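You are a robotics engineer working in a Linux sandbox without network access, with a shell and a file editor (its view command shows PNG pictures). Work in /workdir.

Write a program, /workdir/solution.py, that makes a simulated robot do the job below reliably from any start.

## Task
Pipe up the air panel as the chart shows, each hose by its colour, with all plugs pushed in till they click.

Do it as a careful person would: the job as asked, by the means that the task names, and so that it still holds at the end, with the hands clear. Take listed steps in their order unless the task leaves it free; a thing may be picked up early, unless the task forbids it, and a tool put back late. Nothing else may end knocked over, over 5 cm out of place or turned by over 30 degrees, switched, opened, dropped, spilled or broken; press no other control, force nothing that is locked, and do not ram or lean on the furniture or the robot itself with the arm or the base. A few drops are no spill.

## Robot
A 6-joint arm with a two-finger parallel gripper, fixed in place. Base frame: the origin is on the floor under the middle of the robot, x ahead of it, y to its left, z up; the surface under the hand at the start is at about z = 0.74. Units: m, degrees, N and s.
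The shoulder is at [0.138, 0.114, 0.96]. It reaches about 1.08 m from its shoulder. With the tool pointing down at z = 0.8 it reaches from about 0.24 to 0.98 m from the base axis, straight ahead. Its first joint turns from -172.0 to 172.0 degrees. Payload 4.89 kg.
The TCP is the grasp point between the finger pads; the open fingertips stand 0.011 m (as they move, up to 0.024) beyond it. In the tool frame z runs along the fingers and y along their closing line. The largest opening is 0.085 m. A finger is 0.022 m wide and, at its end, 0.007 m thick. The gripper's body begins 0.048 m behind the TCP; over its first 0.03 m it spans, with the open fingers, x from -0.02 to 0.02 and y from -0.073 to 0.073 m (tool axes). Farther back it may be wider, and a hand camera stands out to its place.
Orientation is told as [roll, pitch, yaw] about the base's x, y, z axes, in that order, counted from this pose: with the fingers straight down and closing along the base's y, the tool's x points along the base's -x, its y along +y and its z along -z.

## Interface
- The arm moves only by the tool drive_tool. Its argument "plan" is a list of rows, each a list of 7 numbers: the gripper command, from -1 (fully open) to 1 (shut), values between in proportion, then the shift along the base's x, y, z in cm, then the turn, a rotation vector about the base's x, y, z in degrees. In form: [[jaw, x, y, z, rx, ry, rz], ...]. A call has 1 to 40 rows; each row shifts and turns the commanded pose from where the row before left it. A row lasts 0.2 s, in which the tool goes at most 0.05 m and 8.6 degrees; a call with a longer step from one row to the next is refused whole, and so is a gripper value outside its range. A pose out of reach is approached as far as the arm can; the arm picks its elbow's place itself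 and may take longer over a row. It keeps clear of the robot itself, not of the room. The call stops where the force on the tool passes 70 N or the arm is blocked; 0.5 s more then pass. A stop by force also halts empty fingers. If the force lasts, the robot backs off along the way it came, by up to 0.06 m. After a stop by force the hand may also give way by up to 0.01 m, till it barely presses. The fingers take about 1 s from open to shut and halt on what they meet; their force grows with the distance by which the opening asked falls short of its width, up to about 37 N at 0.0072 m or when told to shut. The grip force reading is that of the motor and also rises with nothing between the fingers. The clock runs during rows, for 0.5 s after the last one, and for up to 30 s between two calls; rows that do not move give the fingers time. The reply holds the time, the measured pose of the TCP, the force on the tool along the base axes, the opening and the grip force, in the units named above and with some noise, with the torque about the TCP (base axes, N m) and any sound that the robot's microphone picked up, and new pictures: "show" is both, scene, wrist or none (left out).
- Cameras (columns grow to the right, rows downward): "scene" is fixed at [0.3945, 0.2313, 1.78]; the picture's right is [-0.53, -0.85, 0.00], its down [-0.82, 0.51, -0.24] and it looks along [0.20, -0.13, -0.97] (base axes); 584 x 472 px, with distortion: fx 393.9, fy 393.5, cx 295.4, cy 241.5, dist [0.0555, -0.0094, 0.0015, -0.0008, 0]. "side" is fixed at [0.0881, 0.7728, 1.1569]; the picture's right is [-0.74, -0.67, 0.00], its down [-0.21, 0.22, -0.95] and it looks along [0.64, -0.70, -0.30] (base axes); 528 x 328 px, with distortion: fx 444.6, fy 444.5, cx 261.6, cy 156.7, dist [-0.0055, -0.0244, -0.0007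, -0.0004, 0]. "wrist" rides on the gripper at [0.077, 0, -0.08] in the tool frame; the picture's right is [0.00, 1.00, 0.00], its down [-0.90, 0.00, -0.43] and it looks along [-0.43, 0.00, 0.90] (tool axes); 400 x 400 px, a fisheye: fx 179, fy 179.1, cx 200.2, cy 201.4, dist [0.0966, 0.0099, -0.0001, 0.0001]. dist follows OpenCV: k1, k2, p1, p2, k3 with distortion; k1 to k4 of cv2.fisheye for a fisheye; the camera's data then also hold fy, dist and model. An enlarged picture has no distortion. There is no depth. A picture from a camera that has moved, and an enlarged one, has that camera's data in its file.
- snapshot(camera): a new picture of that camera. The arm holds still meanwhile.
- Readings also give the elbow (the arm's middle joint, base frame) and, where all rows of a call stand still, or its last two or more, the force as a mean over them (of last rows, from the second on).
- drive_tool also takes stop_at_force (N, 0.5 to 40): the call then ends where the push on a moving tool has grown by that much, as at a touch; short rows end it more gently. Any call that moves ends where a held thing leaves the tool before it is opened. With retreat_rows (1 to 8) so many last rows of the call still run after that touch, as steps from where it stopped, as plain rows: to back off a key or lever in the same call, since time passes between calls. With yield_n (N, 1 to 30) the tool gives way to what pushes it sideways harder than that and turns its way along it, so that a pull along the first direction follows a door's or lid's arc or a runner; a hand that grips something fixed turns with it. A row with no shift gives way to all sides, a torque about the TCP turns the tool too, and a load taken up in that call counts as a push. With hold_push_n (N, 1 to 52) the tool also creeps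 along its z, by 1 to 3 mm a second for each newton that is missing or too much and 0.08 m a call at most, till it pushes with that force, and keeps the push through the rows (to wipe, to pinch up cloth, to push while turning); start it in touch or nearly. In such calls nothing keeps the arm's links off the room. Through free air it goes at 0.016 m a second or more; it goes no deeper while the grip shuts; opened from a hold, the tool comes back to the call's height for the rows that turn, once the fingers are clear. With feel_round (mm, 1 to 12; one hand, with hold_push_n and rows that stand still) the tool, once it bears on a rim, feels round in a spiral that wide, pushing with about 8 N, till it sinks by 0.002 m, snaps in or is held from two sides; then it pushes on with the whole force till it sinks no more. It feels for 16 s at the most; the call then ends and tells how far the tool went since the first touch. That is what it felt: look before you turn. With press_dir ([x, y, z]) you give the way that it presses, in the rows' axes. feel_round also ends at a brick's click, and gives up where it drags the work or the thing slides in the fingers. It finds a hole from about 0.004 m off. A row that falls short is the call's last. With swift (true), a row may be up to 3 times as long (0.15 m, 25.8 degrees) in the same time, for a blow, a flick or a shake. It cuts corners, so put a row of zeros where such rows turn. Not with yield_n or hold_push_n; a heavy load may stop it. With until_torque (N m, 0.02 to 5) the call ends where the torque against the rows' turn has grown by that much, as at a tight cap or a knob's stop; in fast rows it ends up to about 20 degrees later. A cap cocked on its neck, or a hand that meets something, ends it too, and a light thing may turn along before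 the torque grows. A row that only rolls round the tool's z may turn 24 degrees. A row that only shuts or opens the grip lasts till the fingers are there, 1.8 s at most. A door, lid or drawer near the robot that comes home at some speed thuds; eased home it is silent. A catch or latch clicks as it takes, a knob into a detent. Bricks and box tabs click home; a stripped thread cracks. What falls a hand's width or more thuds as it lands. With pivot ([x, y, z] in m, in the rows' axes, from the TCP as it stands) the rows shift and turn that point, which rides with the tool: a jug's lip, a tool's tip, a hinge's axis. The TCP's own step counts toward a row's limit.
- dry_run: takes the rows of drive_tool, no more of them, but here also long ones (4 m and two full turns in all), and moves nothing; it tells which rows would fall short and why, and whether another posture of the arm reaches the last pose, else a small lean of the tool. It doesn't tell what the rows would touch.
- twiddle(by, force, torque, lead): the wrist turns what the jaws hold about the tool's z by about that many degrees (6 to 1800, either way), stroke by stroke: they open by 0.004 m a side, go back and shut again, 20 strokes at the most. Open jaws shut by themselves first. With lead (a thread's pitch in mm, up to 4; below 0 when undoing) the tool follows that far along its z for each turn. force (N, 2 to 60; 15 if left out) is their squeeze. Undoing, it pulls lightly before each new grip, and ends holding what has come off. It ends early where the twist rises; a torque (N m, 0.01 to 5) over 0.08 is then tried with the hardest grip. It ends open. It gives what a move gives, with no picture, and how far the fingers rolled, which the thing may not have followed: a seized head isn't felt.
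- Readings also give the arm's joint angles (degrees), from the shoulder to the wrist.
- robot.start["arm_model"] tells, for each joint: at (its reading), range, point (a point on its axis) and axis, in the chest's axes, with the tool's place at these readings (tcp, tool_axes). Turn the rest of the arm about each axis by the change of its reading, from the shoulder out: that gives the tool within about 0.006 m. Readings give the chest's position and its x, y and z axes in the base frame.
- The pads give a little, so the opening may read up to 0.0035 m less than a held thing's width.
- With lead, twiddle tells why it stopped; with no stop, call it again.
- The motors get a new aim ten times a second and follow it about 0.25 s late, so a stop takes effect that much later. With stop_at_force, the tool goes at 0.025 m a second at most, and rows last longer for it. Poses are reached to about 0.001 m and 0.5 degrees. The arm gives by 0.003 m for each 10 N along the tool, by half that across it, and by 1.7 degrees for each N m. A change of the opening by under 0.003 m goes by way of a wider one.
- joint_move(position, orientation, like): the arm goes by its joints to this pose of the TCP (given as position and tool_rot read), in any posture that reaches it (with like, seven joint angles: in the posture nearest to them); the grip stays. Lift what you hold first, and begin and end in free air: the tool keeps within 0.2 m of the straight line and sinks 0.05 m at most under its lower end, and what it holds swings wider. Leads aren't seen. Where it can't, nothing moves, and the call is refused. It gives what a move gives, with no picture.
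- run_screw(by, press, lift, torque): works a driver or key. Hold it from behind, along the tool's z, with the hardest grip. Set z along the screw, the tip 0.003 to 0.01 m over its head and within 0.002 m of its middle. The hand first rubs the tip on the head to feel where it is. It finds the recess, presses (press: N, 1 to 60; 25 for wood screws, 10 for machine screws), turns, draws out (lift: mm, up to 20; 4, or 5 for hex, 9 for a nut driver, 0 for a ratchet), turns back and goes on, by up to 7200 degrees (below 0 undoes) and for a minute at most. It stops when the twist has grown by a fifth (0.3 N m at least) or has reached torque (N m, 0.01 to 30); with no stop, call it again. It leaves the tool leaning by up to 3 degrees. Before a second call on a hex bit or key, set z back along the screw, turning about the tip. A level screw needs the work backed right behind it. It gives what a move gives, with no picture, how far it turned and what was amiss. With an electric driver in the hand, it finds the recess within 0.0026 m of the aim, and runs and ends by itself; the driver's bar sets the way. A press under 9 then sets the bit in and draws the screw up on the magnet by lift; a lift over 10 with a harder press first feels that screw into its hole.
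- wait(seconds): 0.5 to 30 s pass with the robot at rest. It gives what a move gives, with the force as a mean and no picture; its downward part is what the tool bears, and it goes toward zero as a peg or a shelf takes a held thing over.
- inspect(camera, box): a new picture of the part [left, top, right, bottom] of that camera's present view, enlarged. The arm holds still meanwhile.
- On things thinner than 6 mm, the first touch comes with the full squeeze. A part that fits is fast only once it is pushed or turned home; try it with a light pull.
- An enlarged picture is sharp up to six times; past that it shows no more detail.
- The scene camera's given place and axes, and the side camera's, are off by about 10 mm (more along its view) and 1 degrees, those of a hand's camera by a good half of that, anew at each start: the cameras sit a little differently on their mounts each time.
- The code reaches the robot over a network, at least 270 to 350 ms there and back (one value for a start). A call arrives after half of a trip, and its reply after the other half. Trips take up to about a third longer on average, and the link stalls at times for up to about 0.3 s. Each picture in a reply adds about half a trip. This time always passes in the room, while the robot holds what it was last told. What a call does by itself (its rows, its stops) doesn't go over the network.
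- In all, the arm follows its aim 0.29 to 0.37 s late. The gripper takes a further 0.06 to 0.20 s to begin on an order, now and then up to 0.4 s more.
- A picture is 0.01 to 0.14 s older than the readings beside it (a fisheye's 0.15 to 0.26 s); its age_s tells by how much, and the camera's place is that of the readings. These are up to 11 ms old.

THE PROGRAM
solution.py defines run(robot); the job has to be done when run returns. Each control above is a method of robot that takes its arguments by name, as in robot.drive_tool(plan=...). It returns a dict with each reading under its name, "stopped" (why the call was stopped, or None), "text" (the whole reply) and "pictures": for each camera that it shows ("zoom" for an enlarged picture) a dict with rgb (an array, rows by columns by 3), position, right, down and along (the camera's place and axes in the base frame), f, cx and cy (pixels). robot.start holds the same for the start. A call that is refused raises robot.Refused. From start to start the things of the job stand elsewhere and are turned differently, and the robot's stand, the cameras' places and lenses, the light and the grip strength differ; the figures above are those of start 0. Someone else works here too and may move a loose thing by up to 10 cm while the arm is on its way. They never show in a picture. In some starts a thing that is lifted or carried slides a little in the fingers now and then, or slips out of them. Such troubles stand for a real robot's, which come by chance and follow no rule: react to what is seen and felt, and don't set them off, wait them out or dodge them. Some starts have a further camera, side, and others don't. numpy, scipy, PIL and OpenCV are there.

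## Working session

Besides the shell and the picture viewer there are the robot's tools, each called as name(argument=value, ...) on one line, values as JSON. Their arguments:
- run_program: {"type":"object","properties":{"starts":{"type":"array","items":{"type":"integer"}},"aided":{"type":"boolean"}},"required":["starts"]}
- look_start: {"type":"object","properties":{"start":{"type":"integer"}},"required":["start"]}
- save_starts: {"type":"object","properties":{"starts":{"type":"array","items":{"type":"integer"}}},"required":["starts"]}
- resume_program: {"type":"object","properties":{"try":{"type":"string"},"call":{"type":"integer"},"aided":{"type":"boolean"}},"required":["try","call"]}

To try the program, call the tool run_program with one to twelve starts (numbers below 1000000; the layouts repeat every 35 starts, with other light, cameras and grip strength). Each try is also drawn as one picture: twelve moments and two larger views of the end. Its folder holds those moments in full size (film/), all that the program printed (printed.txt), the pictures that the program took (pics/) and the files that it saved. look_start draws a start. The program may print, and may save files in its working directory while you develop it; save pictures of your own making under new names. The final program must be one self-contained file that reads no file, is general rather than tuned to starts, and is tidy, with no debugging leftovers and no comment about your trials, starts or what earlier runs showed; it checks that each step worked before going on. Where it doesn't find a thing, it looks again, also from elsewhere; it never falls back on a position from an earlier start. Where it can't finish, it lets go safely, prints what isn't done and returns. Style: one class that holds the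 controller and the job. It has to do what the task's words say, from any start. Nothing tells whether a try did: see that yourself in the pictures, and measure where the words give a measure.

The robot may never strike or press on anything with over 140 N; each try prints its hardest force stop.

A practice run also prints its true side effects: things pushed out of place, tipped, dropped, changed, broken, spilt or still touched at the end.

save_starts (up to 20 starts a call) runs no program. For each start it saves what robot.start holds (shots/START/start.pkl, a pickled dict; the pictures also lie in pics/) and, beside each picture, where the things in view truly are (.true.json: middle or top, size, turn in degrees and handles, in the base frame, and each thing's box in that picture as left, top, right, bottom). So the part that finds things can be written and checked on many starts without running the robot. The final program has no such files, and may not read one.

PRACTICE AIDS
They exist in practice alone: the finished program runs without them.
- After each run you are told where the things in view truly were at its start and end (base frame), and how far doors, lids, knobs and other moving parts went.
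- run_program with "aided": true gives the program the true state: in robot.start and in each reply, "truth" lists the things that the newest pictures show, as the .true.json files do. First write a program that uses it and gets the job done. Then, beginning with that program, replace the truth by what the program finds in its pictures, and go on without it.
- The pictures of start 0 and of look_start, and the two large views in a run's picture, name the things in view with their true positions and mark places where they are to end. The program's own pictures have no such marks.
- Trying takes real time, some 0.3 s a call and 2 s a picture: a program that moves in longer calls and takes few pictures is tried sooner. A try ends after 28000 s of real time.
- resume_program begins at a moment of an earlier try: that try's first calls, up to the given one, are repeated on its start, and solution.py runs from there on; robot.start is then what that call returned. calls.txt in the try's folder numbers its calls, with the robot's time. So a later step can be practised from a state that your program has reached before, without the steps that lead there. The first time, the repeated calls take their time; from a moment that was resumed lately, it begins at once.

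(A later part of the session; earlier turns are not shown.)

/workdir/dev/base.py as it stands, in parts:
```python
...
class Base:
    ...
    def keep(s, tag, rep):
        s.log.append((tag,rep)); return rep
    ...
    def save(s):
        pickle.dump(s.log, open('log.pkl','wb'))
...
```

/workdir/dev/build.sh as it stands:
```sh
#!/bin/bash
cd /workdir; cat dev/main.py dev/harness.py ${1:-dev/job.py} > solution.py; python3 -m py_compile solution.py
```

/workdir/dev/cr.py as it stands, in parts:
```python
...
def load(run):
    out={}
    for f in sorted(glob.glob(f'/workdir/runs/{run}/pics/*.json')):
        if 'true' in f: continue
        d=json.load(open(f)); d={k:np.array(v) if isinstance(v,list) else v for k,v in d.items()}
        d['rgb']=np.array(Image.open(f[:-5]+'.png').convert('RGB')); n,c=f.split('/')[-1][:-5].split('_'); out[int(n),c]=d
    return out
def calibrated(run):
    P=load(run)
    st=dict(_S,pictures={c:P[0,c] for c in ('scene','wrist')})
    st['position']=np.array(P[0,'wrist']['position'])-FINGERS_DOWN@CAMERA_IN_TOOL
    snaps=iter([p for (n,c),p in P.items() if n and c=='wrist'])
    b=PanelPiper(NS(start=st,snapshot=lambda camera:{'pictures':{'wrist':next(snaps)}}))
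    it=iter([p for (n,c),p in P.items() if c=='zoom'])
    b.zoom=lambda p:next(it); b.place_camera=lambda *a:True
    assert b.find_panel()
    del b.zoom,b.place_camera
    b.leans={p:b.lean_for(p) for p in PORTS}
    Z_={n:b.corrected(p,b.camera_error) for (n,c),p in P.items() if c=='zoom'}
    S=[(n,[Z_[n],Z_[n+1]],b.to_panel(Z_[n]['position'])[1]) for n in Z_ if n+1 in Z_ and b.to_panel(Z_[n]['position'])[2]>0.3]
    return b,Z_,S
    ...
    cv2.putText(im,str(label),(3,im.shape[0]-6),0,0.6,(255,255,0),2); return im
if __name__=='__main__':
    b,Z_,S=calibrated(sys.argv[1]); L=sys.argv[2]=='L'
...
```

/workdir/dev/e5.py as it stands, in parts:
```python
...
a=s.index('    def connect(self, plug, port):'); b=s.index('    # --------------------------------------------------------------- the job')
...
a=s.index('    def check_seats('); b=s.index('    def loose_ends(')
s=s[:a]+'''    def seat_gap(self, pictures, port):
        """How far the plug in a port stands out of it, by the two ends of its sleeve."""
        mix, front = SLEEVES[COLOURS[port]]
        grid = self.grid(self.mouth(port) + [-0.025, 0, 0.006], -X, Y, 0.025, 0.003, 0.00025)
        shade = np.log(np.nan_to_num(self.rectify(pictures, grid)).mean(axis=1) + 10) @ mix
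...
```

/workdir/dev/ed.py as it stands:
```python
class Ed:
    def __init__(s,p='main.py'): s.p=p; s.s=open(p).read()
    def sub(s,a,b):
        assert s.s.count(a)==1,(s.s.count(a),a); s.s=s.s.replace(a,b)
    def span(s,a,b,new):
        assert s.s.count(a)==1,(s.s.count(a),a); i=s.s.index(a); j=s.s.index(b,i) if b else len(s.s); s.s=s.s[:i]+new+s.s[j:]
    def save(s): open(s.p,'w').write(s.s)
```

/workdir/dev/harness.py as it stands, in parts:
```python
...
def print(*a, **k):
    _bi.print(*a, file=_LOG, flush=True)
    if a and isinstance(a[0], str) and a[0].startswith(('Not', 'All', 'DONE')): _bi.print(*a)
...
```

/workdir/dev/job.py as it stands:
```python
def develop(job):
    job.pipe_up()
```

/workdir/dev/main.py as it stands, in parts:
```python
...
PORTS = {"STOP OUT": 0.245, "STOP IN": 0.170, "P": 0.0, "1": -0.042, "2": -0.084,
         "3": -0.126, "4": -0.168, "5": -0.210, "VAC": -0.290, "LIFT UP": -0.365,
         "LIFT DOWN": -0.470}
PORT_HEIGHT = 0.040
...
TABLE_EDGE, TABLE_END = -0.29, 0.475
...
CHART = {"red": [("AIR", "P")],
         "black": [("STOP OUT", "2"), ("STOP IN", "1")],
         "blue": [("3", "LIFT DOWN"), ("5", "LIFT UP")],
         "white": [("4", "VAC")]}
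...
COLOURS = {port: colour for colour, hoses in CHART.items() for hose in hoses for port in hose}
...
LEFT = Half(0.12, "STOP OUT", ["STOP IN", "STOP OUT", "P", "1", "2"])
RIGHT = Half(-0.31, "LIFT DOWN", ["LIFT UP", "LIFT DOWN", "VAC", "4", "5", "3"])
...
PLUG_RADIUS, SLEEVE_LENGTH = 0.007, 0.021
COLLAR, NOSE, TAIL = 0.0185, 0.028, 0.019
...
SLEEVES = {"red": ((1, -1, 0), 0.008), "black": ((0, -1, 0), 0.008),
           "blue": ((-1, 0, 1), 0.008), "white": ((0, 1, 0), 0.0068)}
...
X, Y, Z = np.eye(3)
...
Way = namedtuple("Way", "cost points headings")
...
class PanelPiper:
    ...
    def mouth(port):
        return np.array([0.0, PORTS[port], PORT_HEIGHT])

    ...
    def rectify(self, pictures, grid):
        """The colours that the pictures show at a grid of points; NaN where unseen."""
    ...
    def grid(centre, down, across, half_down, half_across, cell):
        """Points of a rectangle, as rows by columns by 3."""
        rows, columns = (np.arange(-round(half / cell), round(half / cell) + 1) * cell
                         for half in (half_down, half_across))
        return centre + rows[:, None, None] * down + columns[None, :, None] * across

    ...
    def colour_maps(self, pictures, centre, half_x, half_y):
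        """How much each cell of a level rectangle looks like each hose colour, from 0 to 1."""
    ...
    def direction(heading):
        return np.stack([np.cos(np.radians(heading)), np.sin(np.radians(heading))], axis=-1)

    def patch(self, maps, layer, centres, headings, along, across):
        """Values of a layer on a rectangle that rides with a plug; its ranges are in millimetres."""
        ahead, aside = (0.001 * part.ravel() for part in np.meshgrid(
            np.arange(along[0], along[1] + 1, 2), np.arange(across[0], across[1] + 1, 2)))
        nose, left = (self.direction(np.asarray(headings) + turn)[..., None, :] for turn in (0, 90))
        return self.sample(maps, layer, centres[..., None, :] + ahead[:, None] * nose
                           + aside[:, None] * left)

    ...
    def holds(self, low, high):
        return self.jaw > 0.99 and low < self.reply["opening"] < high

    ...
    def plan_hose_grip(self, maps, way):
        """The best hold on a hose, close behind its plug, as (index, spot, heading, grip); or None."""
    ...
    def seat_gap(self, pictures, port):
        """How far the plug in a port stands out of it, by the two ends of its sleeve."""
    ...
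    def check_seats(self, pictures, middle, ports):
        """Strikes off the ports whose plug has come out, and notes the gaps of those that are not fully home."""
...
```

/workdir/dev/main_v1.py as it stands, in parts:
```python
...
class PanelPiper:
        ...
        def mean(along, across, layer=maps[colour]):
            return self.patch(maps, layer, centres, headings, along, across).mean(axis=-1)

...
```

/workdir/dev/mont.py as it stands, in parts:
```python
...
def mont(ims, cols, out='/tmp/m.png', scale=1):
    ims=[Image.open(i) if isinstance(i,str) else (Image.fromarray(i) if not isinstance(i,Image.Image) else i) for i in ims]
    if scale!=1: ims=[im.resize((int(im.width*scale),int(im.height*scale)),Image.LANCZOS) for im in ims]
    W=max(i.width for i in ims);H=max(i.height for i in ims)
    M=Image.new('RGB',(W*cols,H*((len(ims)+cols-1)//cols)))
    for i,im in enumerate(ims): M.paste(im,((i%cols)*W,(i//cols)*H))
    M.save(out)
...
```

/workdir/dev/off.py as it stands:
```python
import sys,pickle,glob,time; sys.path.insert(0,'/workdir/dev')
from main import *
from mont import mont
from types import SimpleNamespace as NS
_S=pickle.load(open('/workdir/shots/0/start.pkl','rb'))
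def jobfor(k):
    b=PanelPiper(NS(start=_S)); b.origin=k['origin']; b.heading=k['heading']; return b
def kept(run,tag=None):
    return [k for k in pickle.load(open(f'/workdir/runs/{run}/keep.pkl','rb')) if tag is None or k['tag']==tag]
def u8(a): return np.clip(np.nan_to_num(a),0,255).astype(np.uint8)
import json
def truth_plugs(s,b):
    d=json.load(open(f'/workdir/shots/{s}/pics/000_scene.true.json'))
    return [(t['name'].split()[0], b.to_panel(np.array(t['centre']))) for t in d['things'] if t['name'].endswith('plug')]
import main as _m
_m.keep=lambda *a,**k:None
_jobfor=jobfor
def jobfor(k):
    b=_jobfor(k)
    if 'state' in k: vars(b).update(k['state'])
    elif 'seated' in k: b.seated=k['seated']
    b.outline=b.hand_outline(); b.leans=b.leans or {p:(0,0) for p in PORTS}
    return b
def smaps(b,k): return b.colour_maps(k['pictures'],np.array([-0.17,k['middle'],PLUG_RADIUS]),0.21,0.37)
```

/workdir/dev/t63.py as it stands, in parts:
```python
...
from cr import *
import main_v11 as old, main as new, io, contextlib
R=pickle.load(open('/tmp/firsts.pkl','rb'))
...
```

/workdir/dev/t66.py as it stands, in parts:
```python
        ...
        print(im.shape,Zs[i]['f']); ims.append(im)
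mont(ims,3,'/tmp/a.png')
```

View /tmp/cr.png

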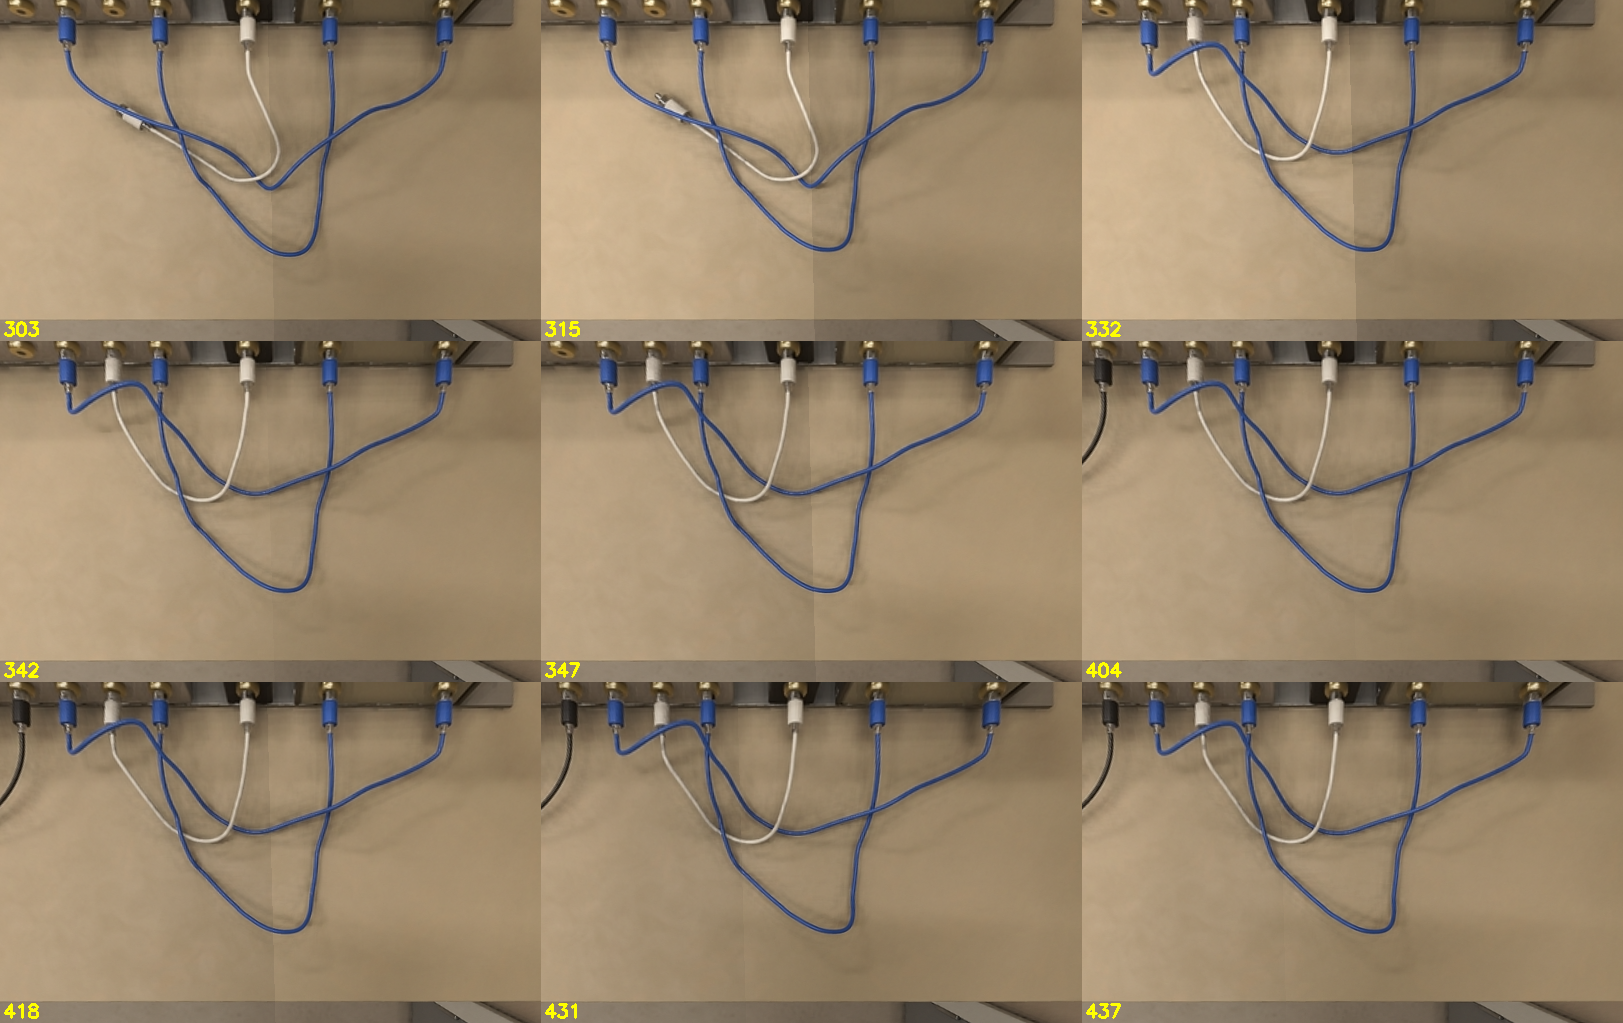

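```bash
cd /workdir/dev; cat > t67.py <<'E'
# collect, per survey and port: rectified patch, shown, believed state
from cr import *
import io, contextlib
from multiprocessing import Pool
def one(run):
    out=[]
    for k in kept(run,'survey'):
        b=jobfor(k); mid=k['middle']; half=LEFT if mid>-0.1 else RIGHT; pics=k['pictures']
        maps=b.colour_maps(pics,np.array([-0.03,mid,PORT_HEIGHT]),0.04,0.37)
        for port in half.ports:
            gap=b.seat_gap(pics,port); c=b.mouth(port)[:2]-(COLLAR+gap)*X[:2]
            shown=np.mean([b.patch(maps,maps[COLOURS[port]],c,0,(-6,0),s) for s in ((-5,-3),(3,5))])
            im=u8(b.rectify(pics,b.grid(b.mouth(port)+[-0.025,0,0.006],-X,Y,0.04,0.02,0.0005)))
            out.append(dict(run=run,call=k['call'],port=port,seated=port in b.seated,gap=gap,shown=shown,im=im))
    return out
if __name__=='__main__':
    runs=sorted(r.split('/')[-2] for p in sys.argv[1:] for r in glob.glob(f'/workdir/runs/{p}_*/keep.pkl'))
    with Pool(2) as p: R=sum(p.map(one,runs,1),[])
    pickle.dump(R,open('/tmp/seats.pkl','wb')); print(len(R))
    for c in CHART:
        for s in (True,False):
            v=np.array([r['shown'] for r in R if COLOURS[r['port']]==c and r['seated']==s and not(r['run'].endswith('447') and r['port']=='4' and r['call']>285)])
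            print(c,s,len(v),np.percentile(v,[0,0.5,1,2,5,50,95,98,99,99.5,100]).round(2))
E
export OMP_NUM_THREADS=1 OPENBLAS_NUM_THREADS=1; time python3 t67.py 020 021 023 025 026 027 028 030 038 039
```

```text
8965
red True 417 [0.99 0.99 0.99 1.   1.   1.   1.   1.   1.   1.   1.  ]
red False 320 [0. 0. 0. 0. 0. 0. 0. 0. 0. 0. 0.]
black True 1467 [0.74 0.9  0.93 0.97 0.99 1.   1.   1.   1.   1.   1.  ]
black False 1481 [0.   0.   0.   0.   0.   0.   0.   0.01 0.26 0.34 0.56]
blue True 1998 [0.74 0.98 0.99 0.99 0.99 1.   1.   1.   1.   1.   1.  ]
blue False 1522 [0.   0.   0.   0.   0.   0.   0.   0.12 0.24 0.32 0.87]
white True 972 [0.47 0.56 0.6  0.63 0.68 0.84 0.99 1.   1.   1.   1.  ]
white False 763 [0. 0. 0. 0. 0. 0. 0. 0. 0. 0. 0.]
real	0m58.901s
user	1m45.711s
sys	0m2.536s
```

```bash
cd /workdir/dev; python3 - <<'E'
from cr import *
R=pickle.load(open('/tmp/seats.pkl','rb'))
print([(r['call'],round(float(r['shown']),2)) for r in R if r['run'].endswith('447') and r['port']=='4' and 285<r['call']<460])
W=sorted([r for r in R if COLOURS[r['port']]=='white' and (r['seated'] or r['run'].endswith('447') and 285<r['call']<430)],key=lambda r:r['shown'])
U=sorted([r for r in R if COLOURS[r['port']]!='white' and not r['seated']],key=lambda r:-r['shown'])
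S=sorted([r for r in R if COLOURS[r['port']]!='white' and r['seated']],key=lambda r:r['shown'])
ims=[]
for r in W[:28:2]+U[:28:2]+S[:14]:
    im=r['im'].copy(); cv2.putText(im,f"{r['run'][-3:]} {r['shown']:.2f}",(1,155),0,0.4,(255,255,0),1); ims.append(im)
mont(ims,14,'/tmp/a.png',1.4)
E
```

```text
[(290, 0.27), (300, 0.49), (305, 0.47), (359, 0.34), (372, 0.54), (385, 0.74), (390, 0.8), (403, 0.3), (416, 0.35), (421, 0.53), (429, 0.45), (442, 0.04), (452, 0.0), (457, 0.0)]
```

View /tmp/a.png

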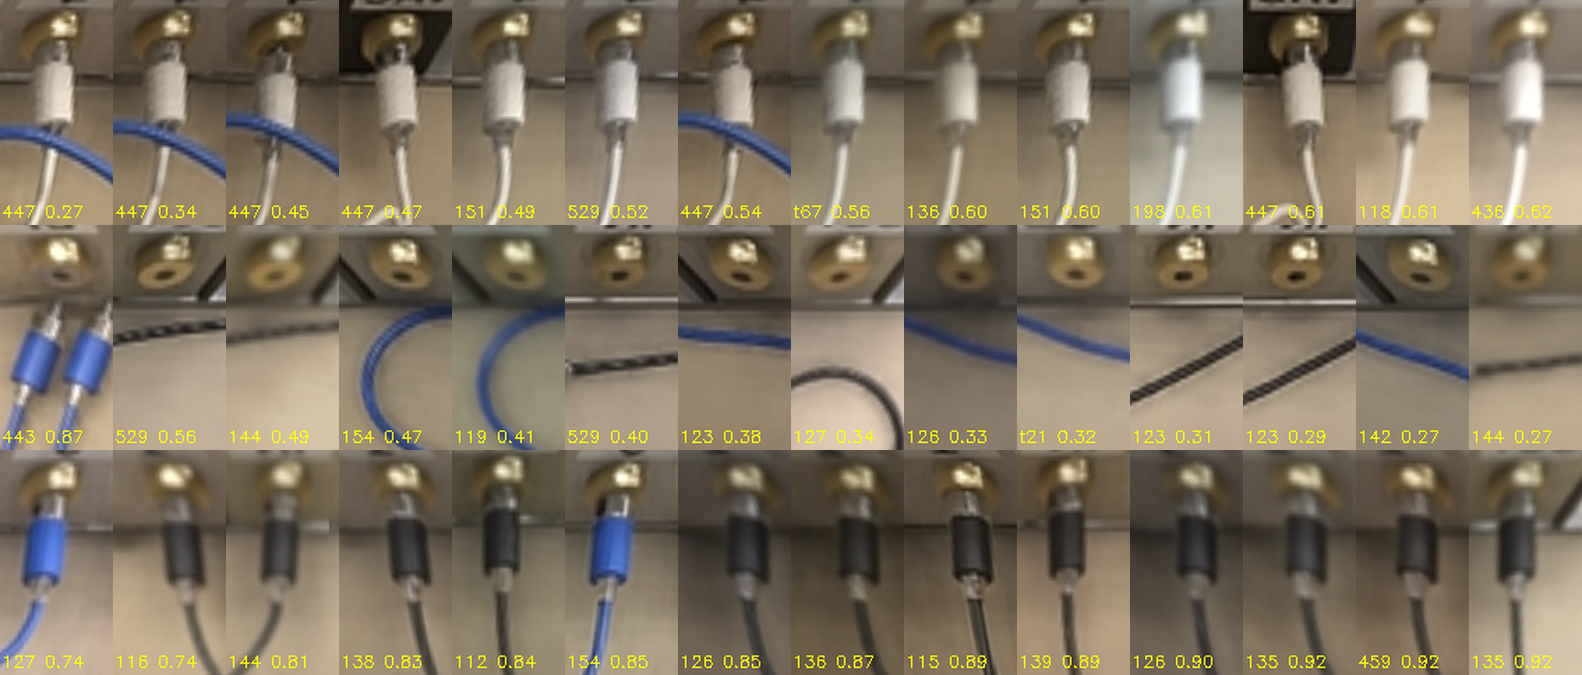

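```bash
cd /workdir/dev; python3 - <<'E'
from cr import *
R=pickle.load(open('/tmp/seats.pkl','rb'))
for r in R:
    if r['run'].endswith('447') and r['port']=='4' and 285<r['call']<430: r['seated']=True
# image rows: x=+0.015 .. -0.065 at 0.5 mm ; columns y=-0.02..0.02
def metrics(r,mix):
    sh=np.log(r['im'].astype(float)+10)@mix
    a=int(round(30+(r['gap']+0.010)/0.0005)); prof=np.median(sh[a:a+32],axis=0)
    s=lambda lo,hi:prof[40+2*lo:40+2*hi+1].mean()
    body=min(s(-4,-2),s(2,4)); side=(s(-13,-10),s(10,13))
    return body-min(side), body-np.mean(side), np.percentile(prof[32:49],25)-np.median(np.r_[prof[10:21],prof[60:71]])
for c,mixes in (('white',[(0,1,0),(0,0,1)]),('black',[(0,-1,0)]),('blue',[(-1,0,1)]),('red',[(1,-1,0)])):
  for mix in mixes:
    M={s:np.array([metrics(r,mix) for r in R if COLOURS[r['port']]==c and r['seated']==s]) for s in (True,False)}
    for i in range(3): print(c,mix,i,'seated',np.sort(M[True][:,i])[[0,1,2,5,20,200]].round(2),'empty',np.sort(M[False][:,i])[[-20,-6,-3,-2,-1]].round(2))
E
```

```text
white (0, 1, 0) 0 seated [0.39 0.41 0.47 0.55 0.59 0.68] empty [0.07 0.1  0.1  0.11 0.11]
white (0, 1, 0) 1 seated [0.38 0.4  0.43 0.45 0.52 0.59] empty [0.02 0.05 0.05 0.06 0.1 ]
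white (0, 1, 0) 2 seated [0.47 0.48 0.49 0.51 0.55 0.63] empty [0.03 0.06 0.07 0.08 0.12]
white (0, 0, 1) 0 seated [0.44 0.49 0.53 0.64 0.68 0.78] empty [0.06 0.1  0.1  0.1  0.11]
white (0, 0, 1) 1 seated [0.43 0.48 0.51 0.55 0.62 0.69] empty [0.02 0.04 0.06 0.07 0.1 ]
white (0, 0, 1) 2 seated [0.59 0.59 0.61 0.63 0.67 0.73] empty [0.03 0.05 0.07 0.09 0.12]
black (0, -1, 0) 0 seated [-0.1  -0.05 -0.03 -0.01  0.04  0.23] empty [0.14 0.22 0.23 0.24 0.25]
black (0, -1, 0) 1 seated [-0.21 -0.17 -0.15 -0.12 -0.02  0.19] empty [0.1  0.16 0.19 0.19 0.2 ]
black (0, -1, 0) 2 seated [-0.08 -0.08 -0.03 -0.02  0.01  0.19] empty [0.12 0.19 0.21 0.22 0.25]
blue (-1, 0, 1) 0 seated [0.38 0.41 0.42 0.54 0.69 0.89] empty [0.02 0.03 0.06 0.07 0.65]
blue (-1, 0, 1) 1 seated [-0.16 -0.1  -0.09  0.15  0.4   0.72] empty [0.01 0.01 0.02 0.02 0.59]
blue (-1, 0, 1) 2 seated [0.59 0.61 0.65 0.81 0.95 1.04] empty [0.01 0.02 0.02 0.02 0.86]
red (1, -1, 0) 0 seated [0.72 0.74 0.75 0.76 0.79 0.86] empty [0.   0.   0.01 0.01 0.01]
red (1, -1, 0) 1 seated [0.59 0.59 0.62 0.63 0.7  0.81] empty [0. 0. 0. 0. 0.]
red (1, -1, 0) 2 seated [0.75 0.76 0.76 0.78 0.81 0.86] empty [0. 0. 0. 0. 0.]
```

```bash
cd /workdir/dev; python3 cr.py 039_start446 L 0 15; python3 -c "
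from PIL import Image
im=Image.open('/tmp/cr.png'); im.resize((im.width*4//5,im.height*4//5),Image.LANCZOS).save('/tmp/cr.png')"
```

```text
calib [2, 6, 3, 4, 4, 4, 4] 0.26 [-1.2 -3.7  7.7 11.3 -3.8  5.3] [0.8357 0.2756 0.7406] -0.05
15
```

View /tmp/cr.png

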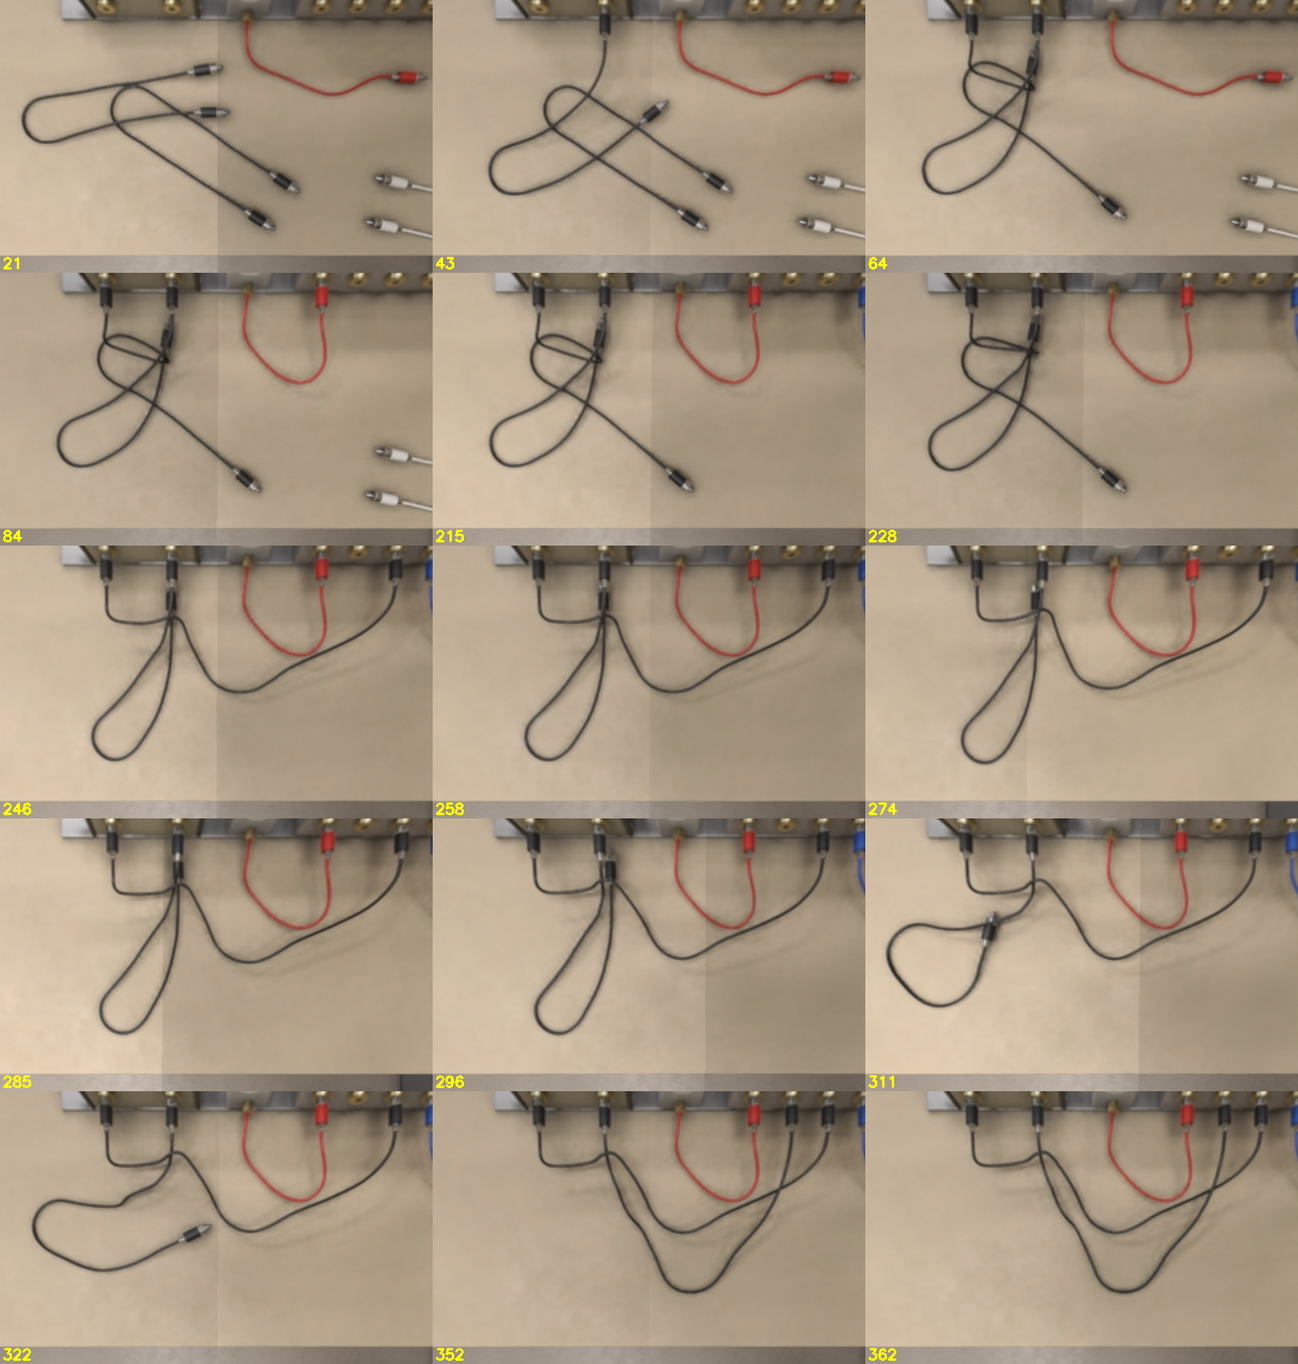

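```bash
cd /workdir/dev; python3 - <<'E'
from ed import Ed
e=Ed()
e.span("    def seat_gap(","    def check_seats(",'''    def find_sleeve(self, pictures, port):
        """How far the plug in a port stands out, by the ends of its sleeve, and how that contrasts with its flanks."""
        mix, front = SLEEVES[COLOURS[port]]
        grid = self.grid(self.mouth(port) + [-0.025, 0, 0.006], -X, Y, 0.025, 0.015, 0.00025)
        back, aside = -grid[:, 0, 0], abs(grid[0, :, 1] - PORTS[port])
        image = np.nan_to_num(self.rectify(pictures, grid)) + 10
        slope = ndimage.gaussian_filter1d(np.log(image[:, aside < 0.0031].mean(axis=1)) @ mix, 3, order=1)
        gaps = np.arange(-0.003, 0.012, 0.00025)
        rise, fall = (np.interp(gaps + edge, back, slope) for edge in (front, front + SLEEVE_LENGTH))
        gap = gaps[np.argmax(rise - fall)]
        across = np.median(np.log(image[abs(back - COLLAR - gap) < 0.008]) @ mix, axis=0)
        return gap, np.percentile(across[aside < 0.004], 25) - np.median(across[aside > 0.01])

''')
e.sub("            gap = self.seat_gap(pictures, port)\n","            gap, contrast = self.find_sleeve(pictures, port)\n")
e.sub("            if shown < 0.3:\n","            if max(shown, contrast) < 0.3:\n")
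e.sub("        elif gap > 0.004:\n","        elif gap > 0.004 or self.holds(-np.inf, 0.008):\n")
e.sub("""            way = ways[end][partner]
            if ways[partner][end].cost < way.cost:
                way = Way(0, ways[partner][end].points[::-1], ways[partner][end].headings[::-1] + 180)
""","""            way, back = ways[end][partner], ways[partner][end]
            if back.cost < way.cost and np.linalg.norm(back.points[-1] - plug.centre[:2]) < 0.035:
                way = Way(back.cost, back.points[::-1], back.headings[::-1] + 180)
""")
e.sub("    def choose_step(",'''    def may_fall(self, maps, end):
        """Whether a plug is at the table's edge, or only a short hold is left before its hose hangs over it."""
        margin = end.plug.centre[0] - TABLE_EDGE
        overhangs = margin < 0.085 * self.direction(end.plug.heading)[0]
        hold = self.plan_hose_grip(maps, end.way) if overhangs else None
        return margin < 0.028 or (hold is not None and hold[0] < 6)

    def choose_step(''')
e.sub("            if end.plug.centre[0] < TABLE_EDGE + 0.028:\n","            if self.may_fall(maps, end):\n")
e.save()
E
sed -i 's/gap=b.seat_gap(pics,port)/gap,con=b.find_sleeve(pics,port)/; s/shown=shown,/shown=max(shown,con),/; s|/tmp/seats.pkl|/tmp/seats2.pkl|' t67.py
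export OMP_NUM_THREADS=1 OPENBLAS_NUM_THREADS=1; python3 t67.py 020 021 023 025 026 027 028 030 038 039
python3 - <<'E'
import pickle,numpy as np
A,B=(pickle.load(open(f'/tmp/{n}.pkl','rb')) for n in ('seats','seats2'))
print('gap changes',sum(abs(a['gap']-b['gap'])>1e-6 for a,b in zip(A,B) if a['seated']))
print([(r['call'],round(float(r['shown']),2)) for r in B if r['run'].endswith('447') and r['port']=='4' and 285<r['call']])
E
python3 t61.py 023 027 030 037 038 039; sed -i 's/import main_v11 as old/import main_v12 as old/' t63.py; python3 t63.py diff
```

```text
8965
red True 417 [0.99 0.99 0.99 1.   1.   1.   1.   1.   1.   1.   1.  ]
red False 320 [0. 0. 0. 0. 0. 0. 0. 0. 0. 0. 0.]
black True 1467 [0.74 0.9  0.93 0.97 0.99 1.   1.   1.   1.   1.   1.  ]
black False 1481 [0.   0.   0.   0.   0.   0.   0.08 0.16 0.26 0.34 0.56]
blue True 1998 [0.87 0.99 1.   1.   1.01 1.13 1.19 1.21 1.22 1.22 1.23]
blue False 1522 [0.   0.   0.   0.   0.   0.   0.01 0.12 0.24 0.32 0.87]
white True 972 [0.51 0.61 0.63 0.65 0.69 0.84 0.99 1.   1.   1.   1.  ]
white False 763 [0.   0.   0.   0.   0.   0.   0.02 0.03 0.05 0.06 0.13]
gap changes 0
[(290, 0.67), (300, 0.71), (305, 0.7), (359, 0.73), (372, 0.65), (385, 0.74), (390, 0.8), (403, 0.71), (416, 0.71), (421, 0.7), (429, 0.72), (442, 0.07), (452, 0.06), (457, 0.0), (469, 0.1), (476, 0.01), (490, 0.03), (495, 0.12), (508, 0.08), (522, 0.05), (534, 0.0), (541, 0.0), (548, 0.03), (558, 0.01), (568, 0.08)]
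433
6
```

View /tmp/a.png

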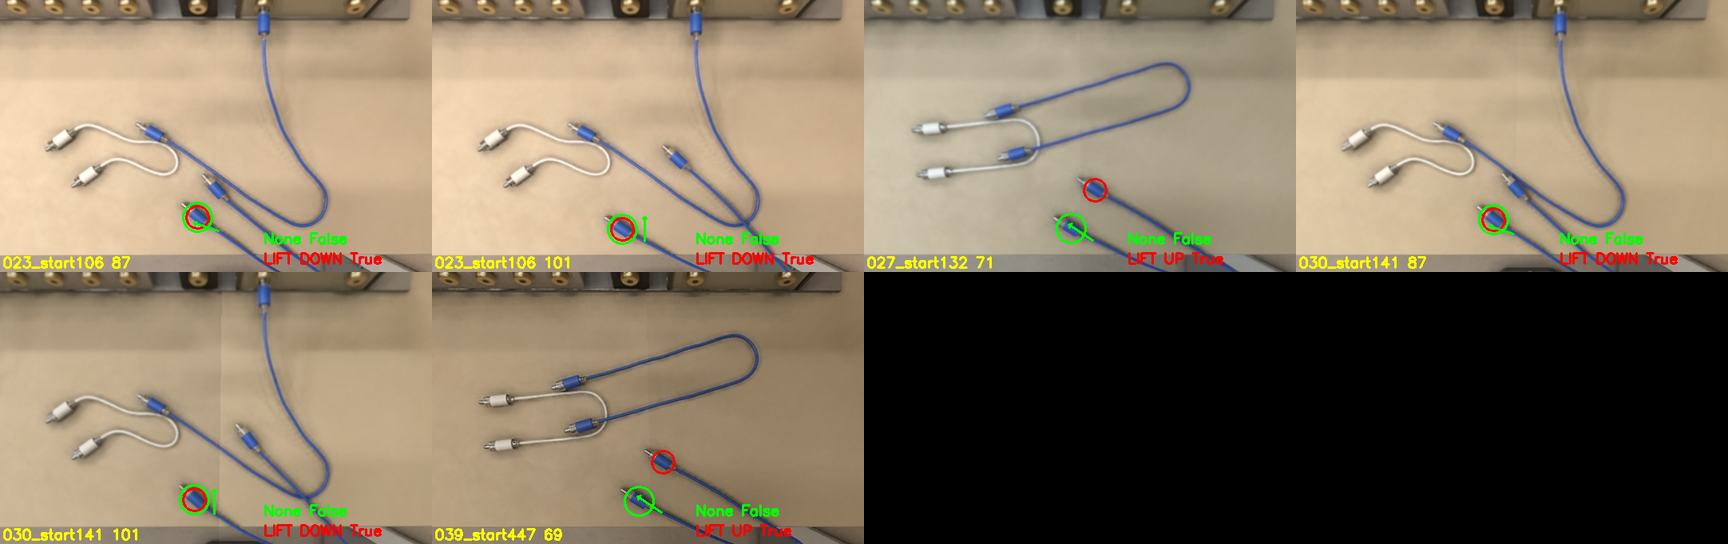

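```bash
cd /workdir/dev; cp main.py main_v13.py; ./build.sh
```

```text
(no output)
```

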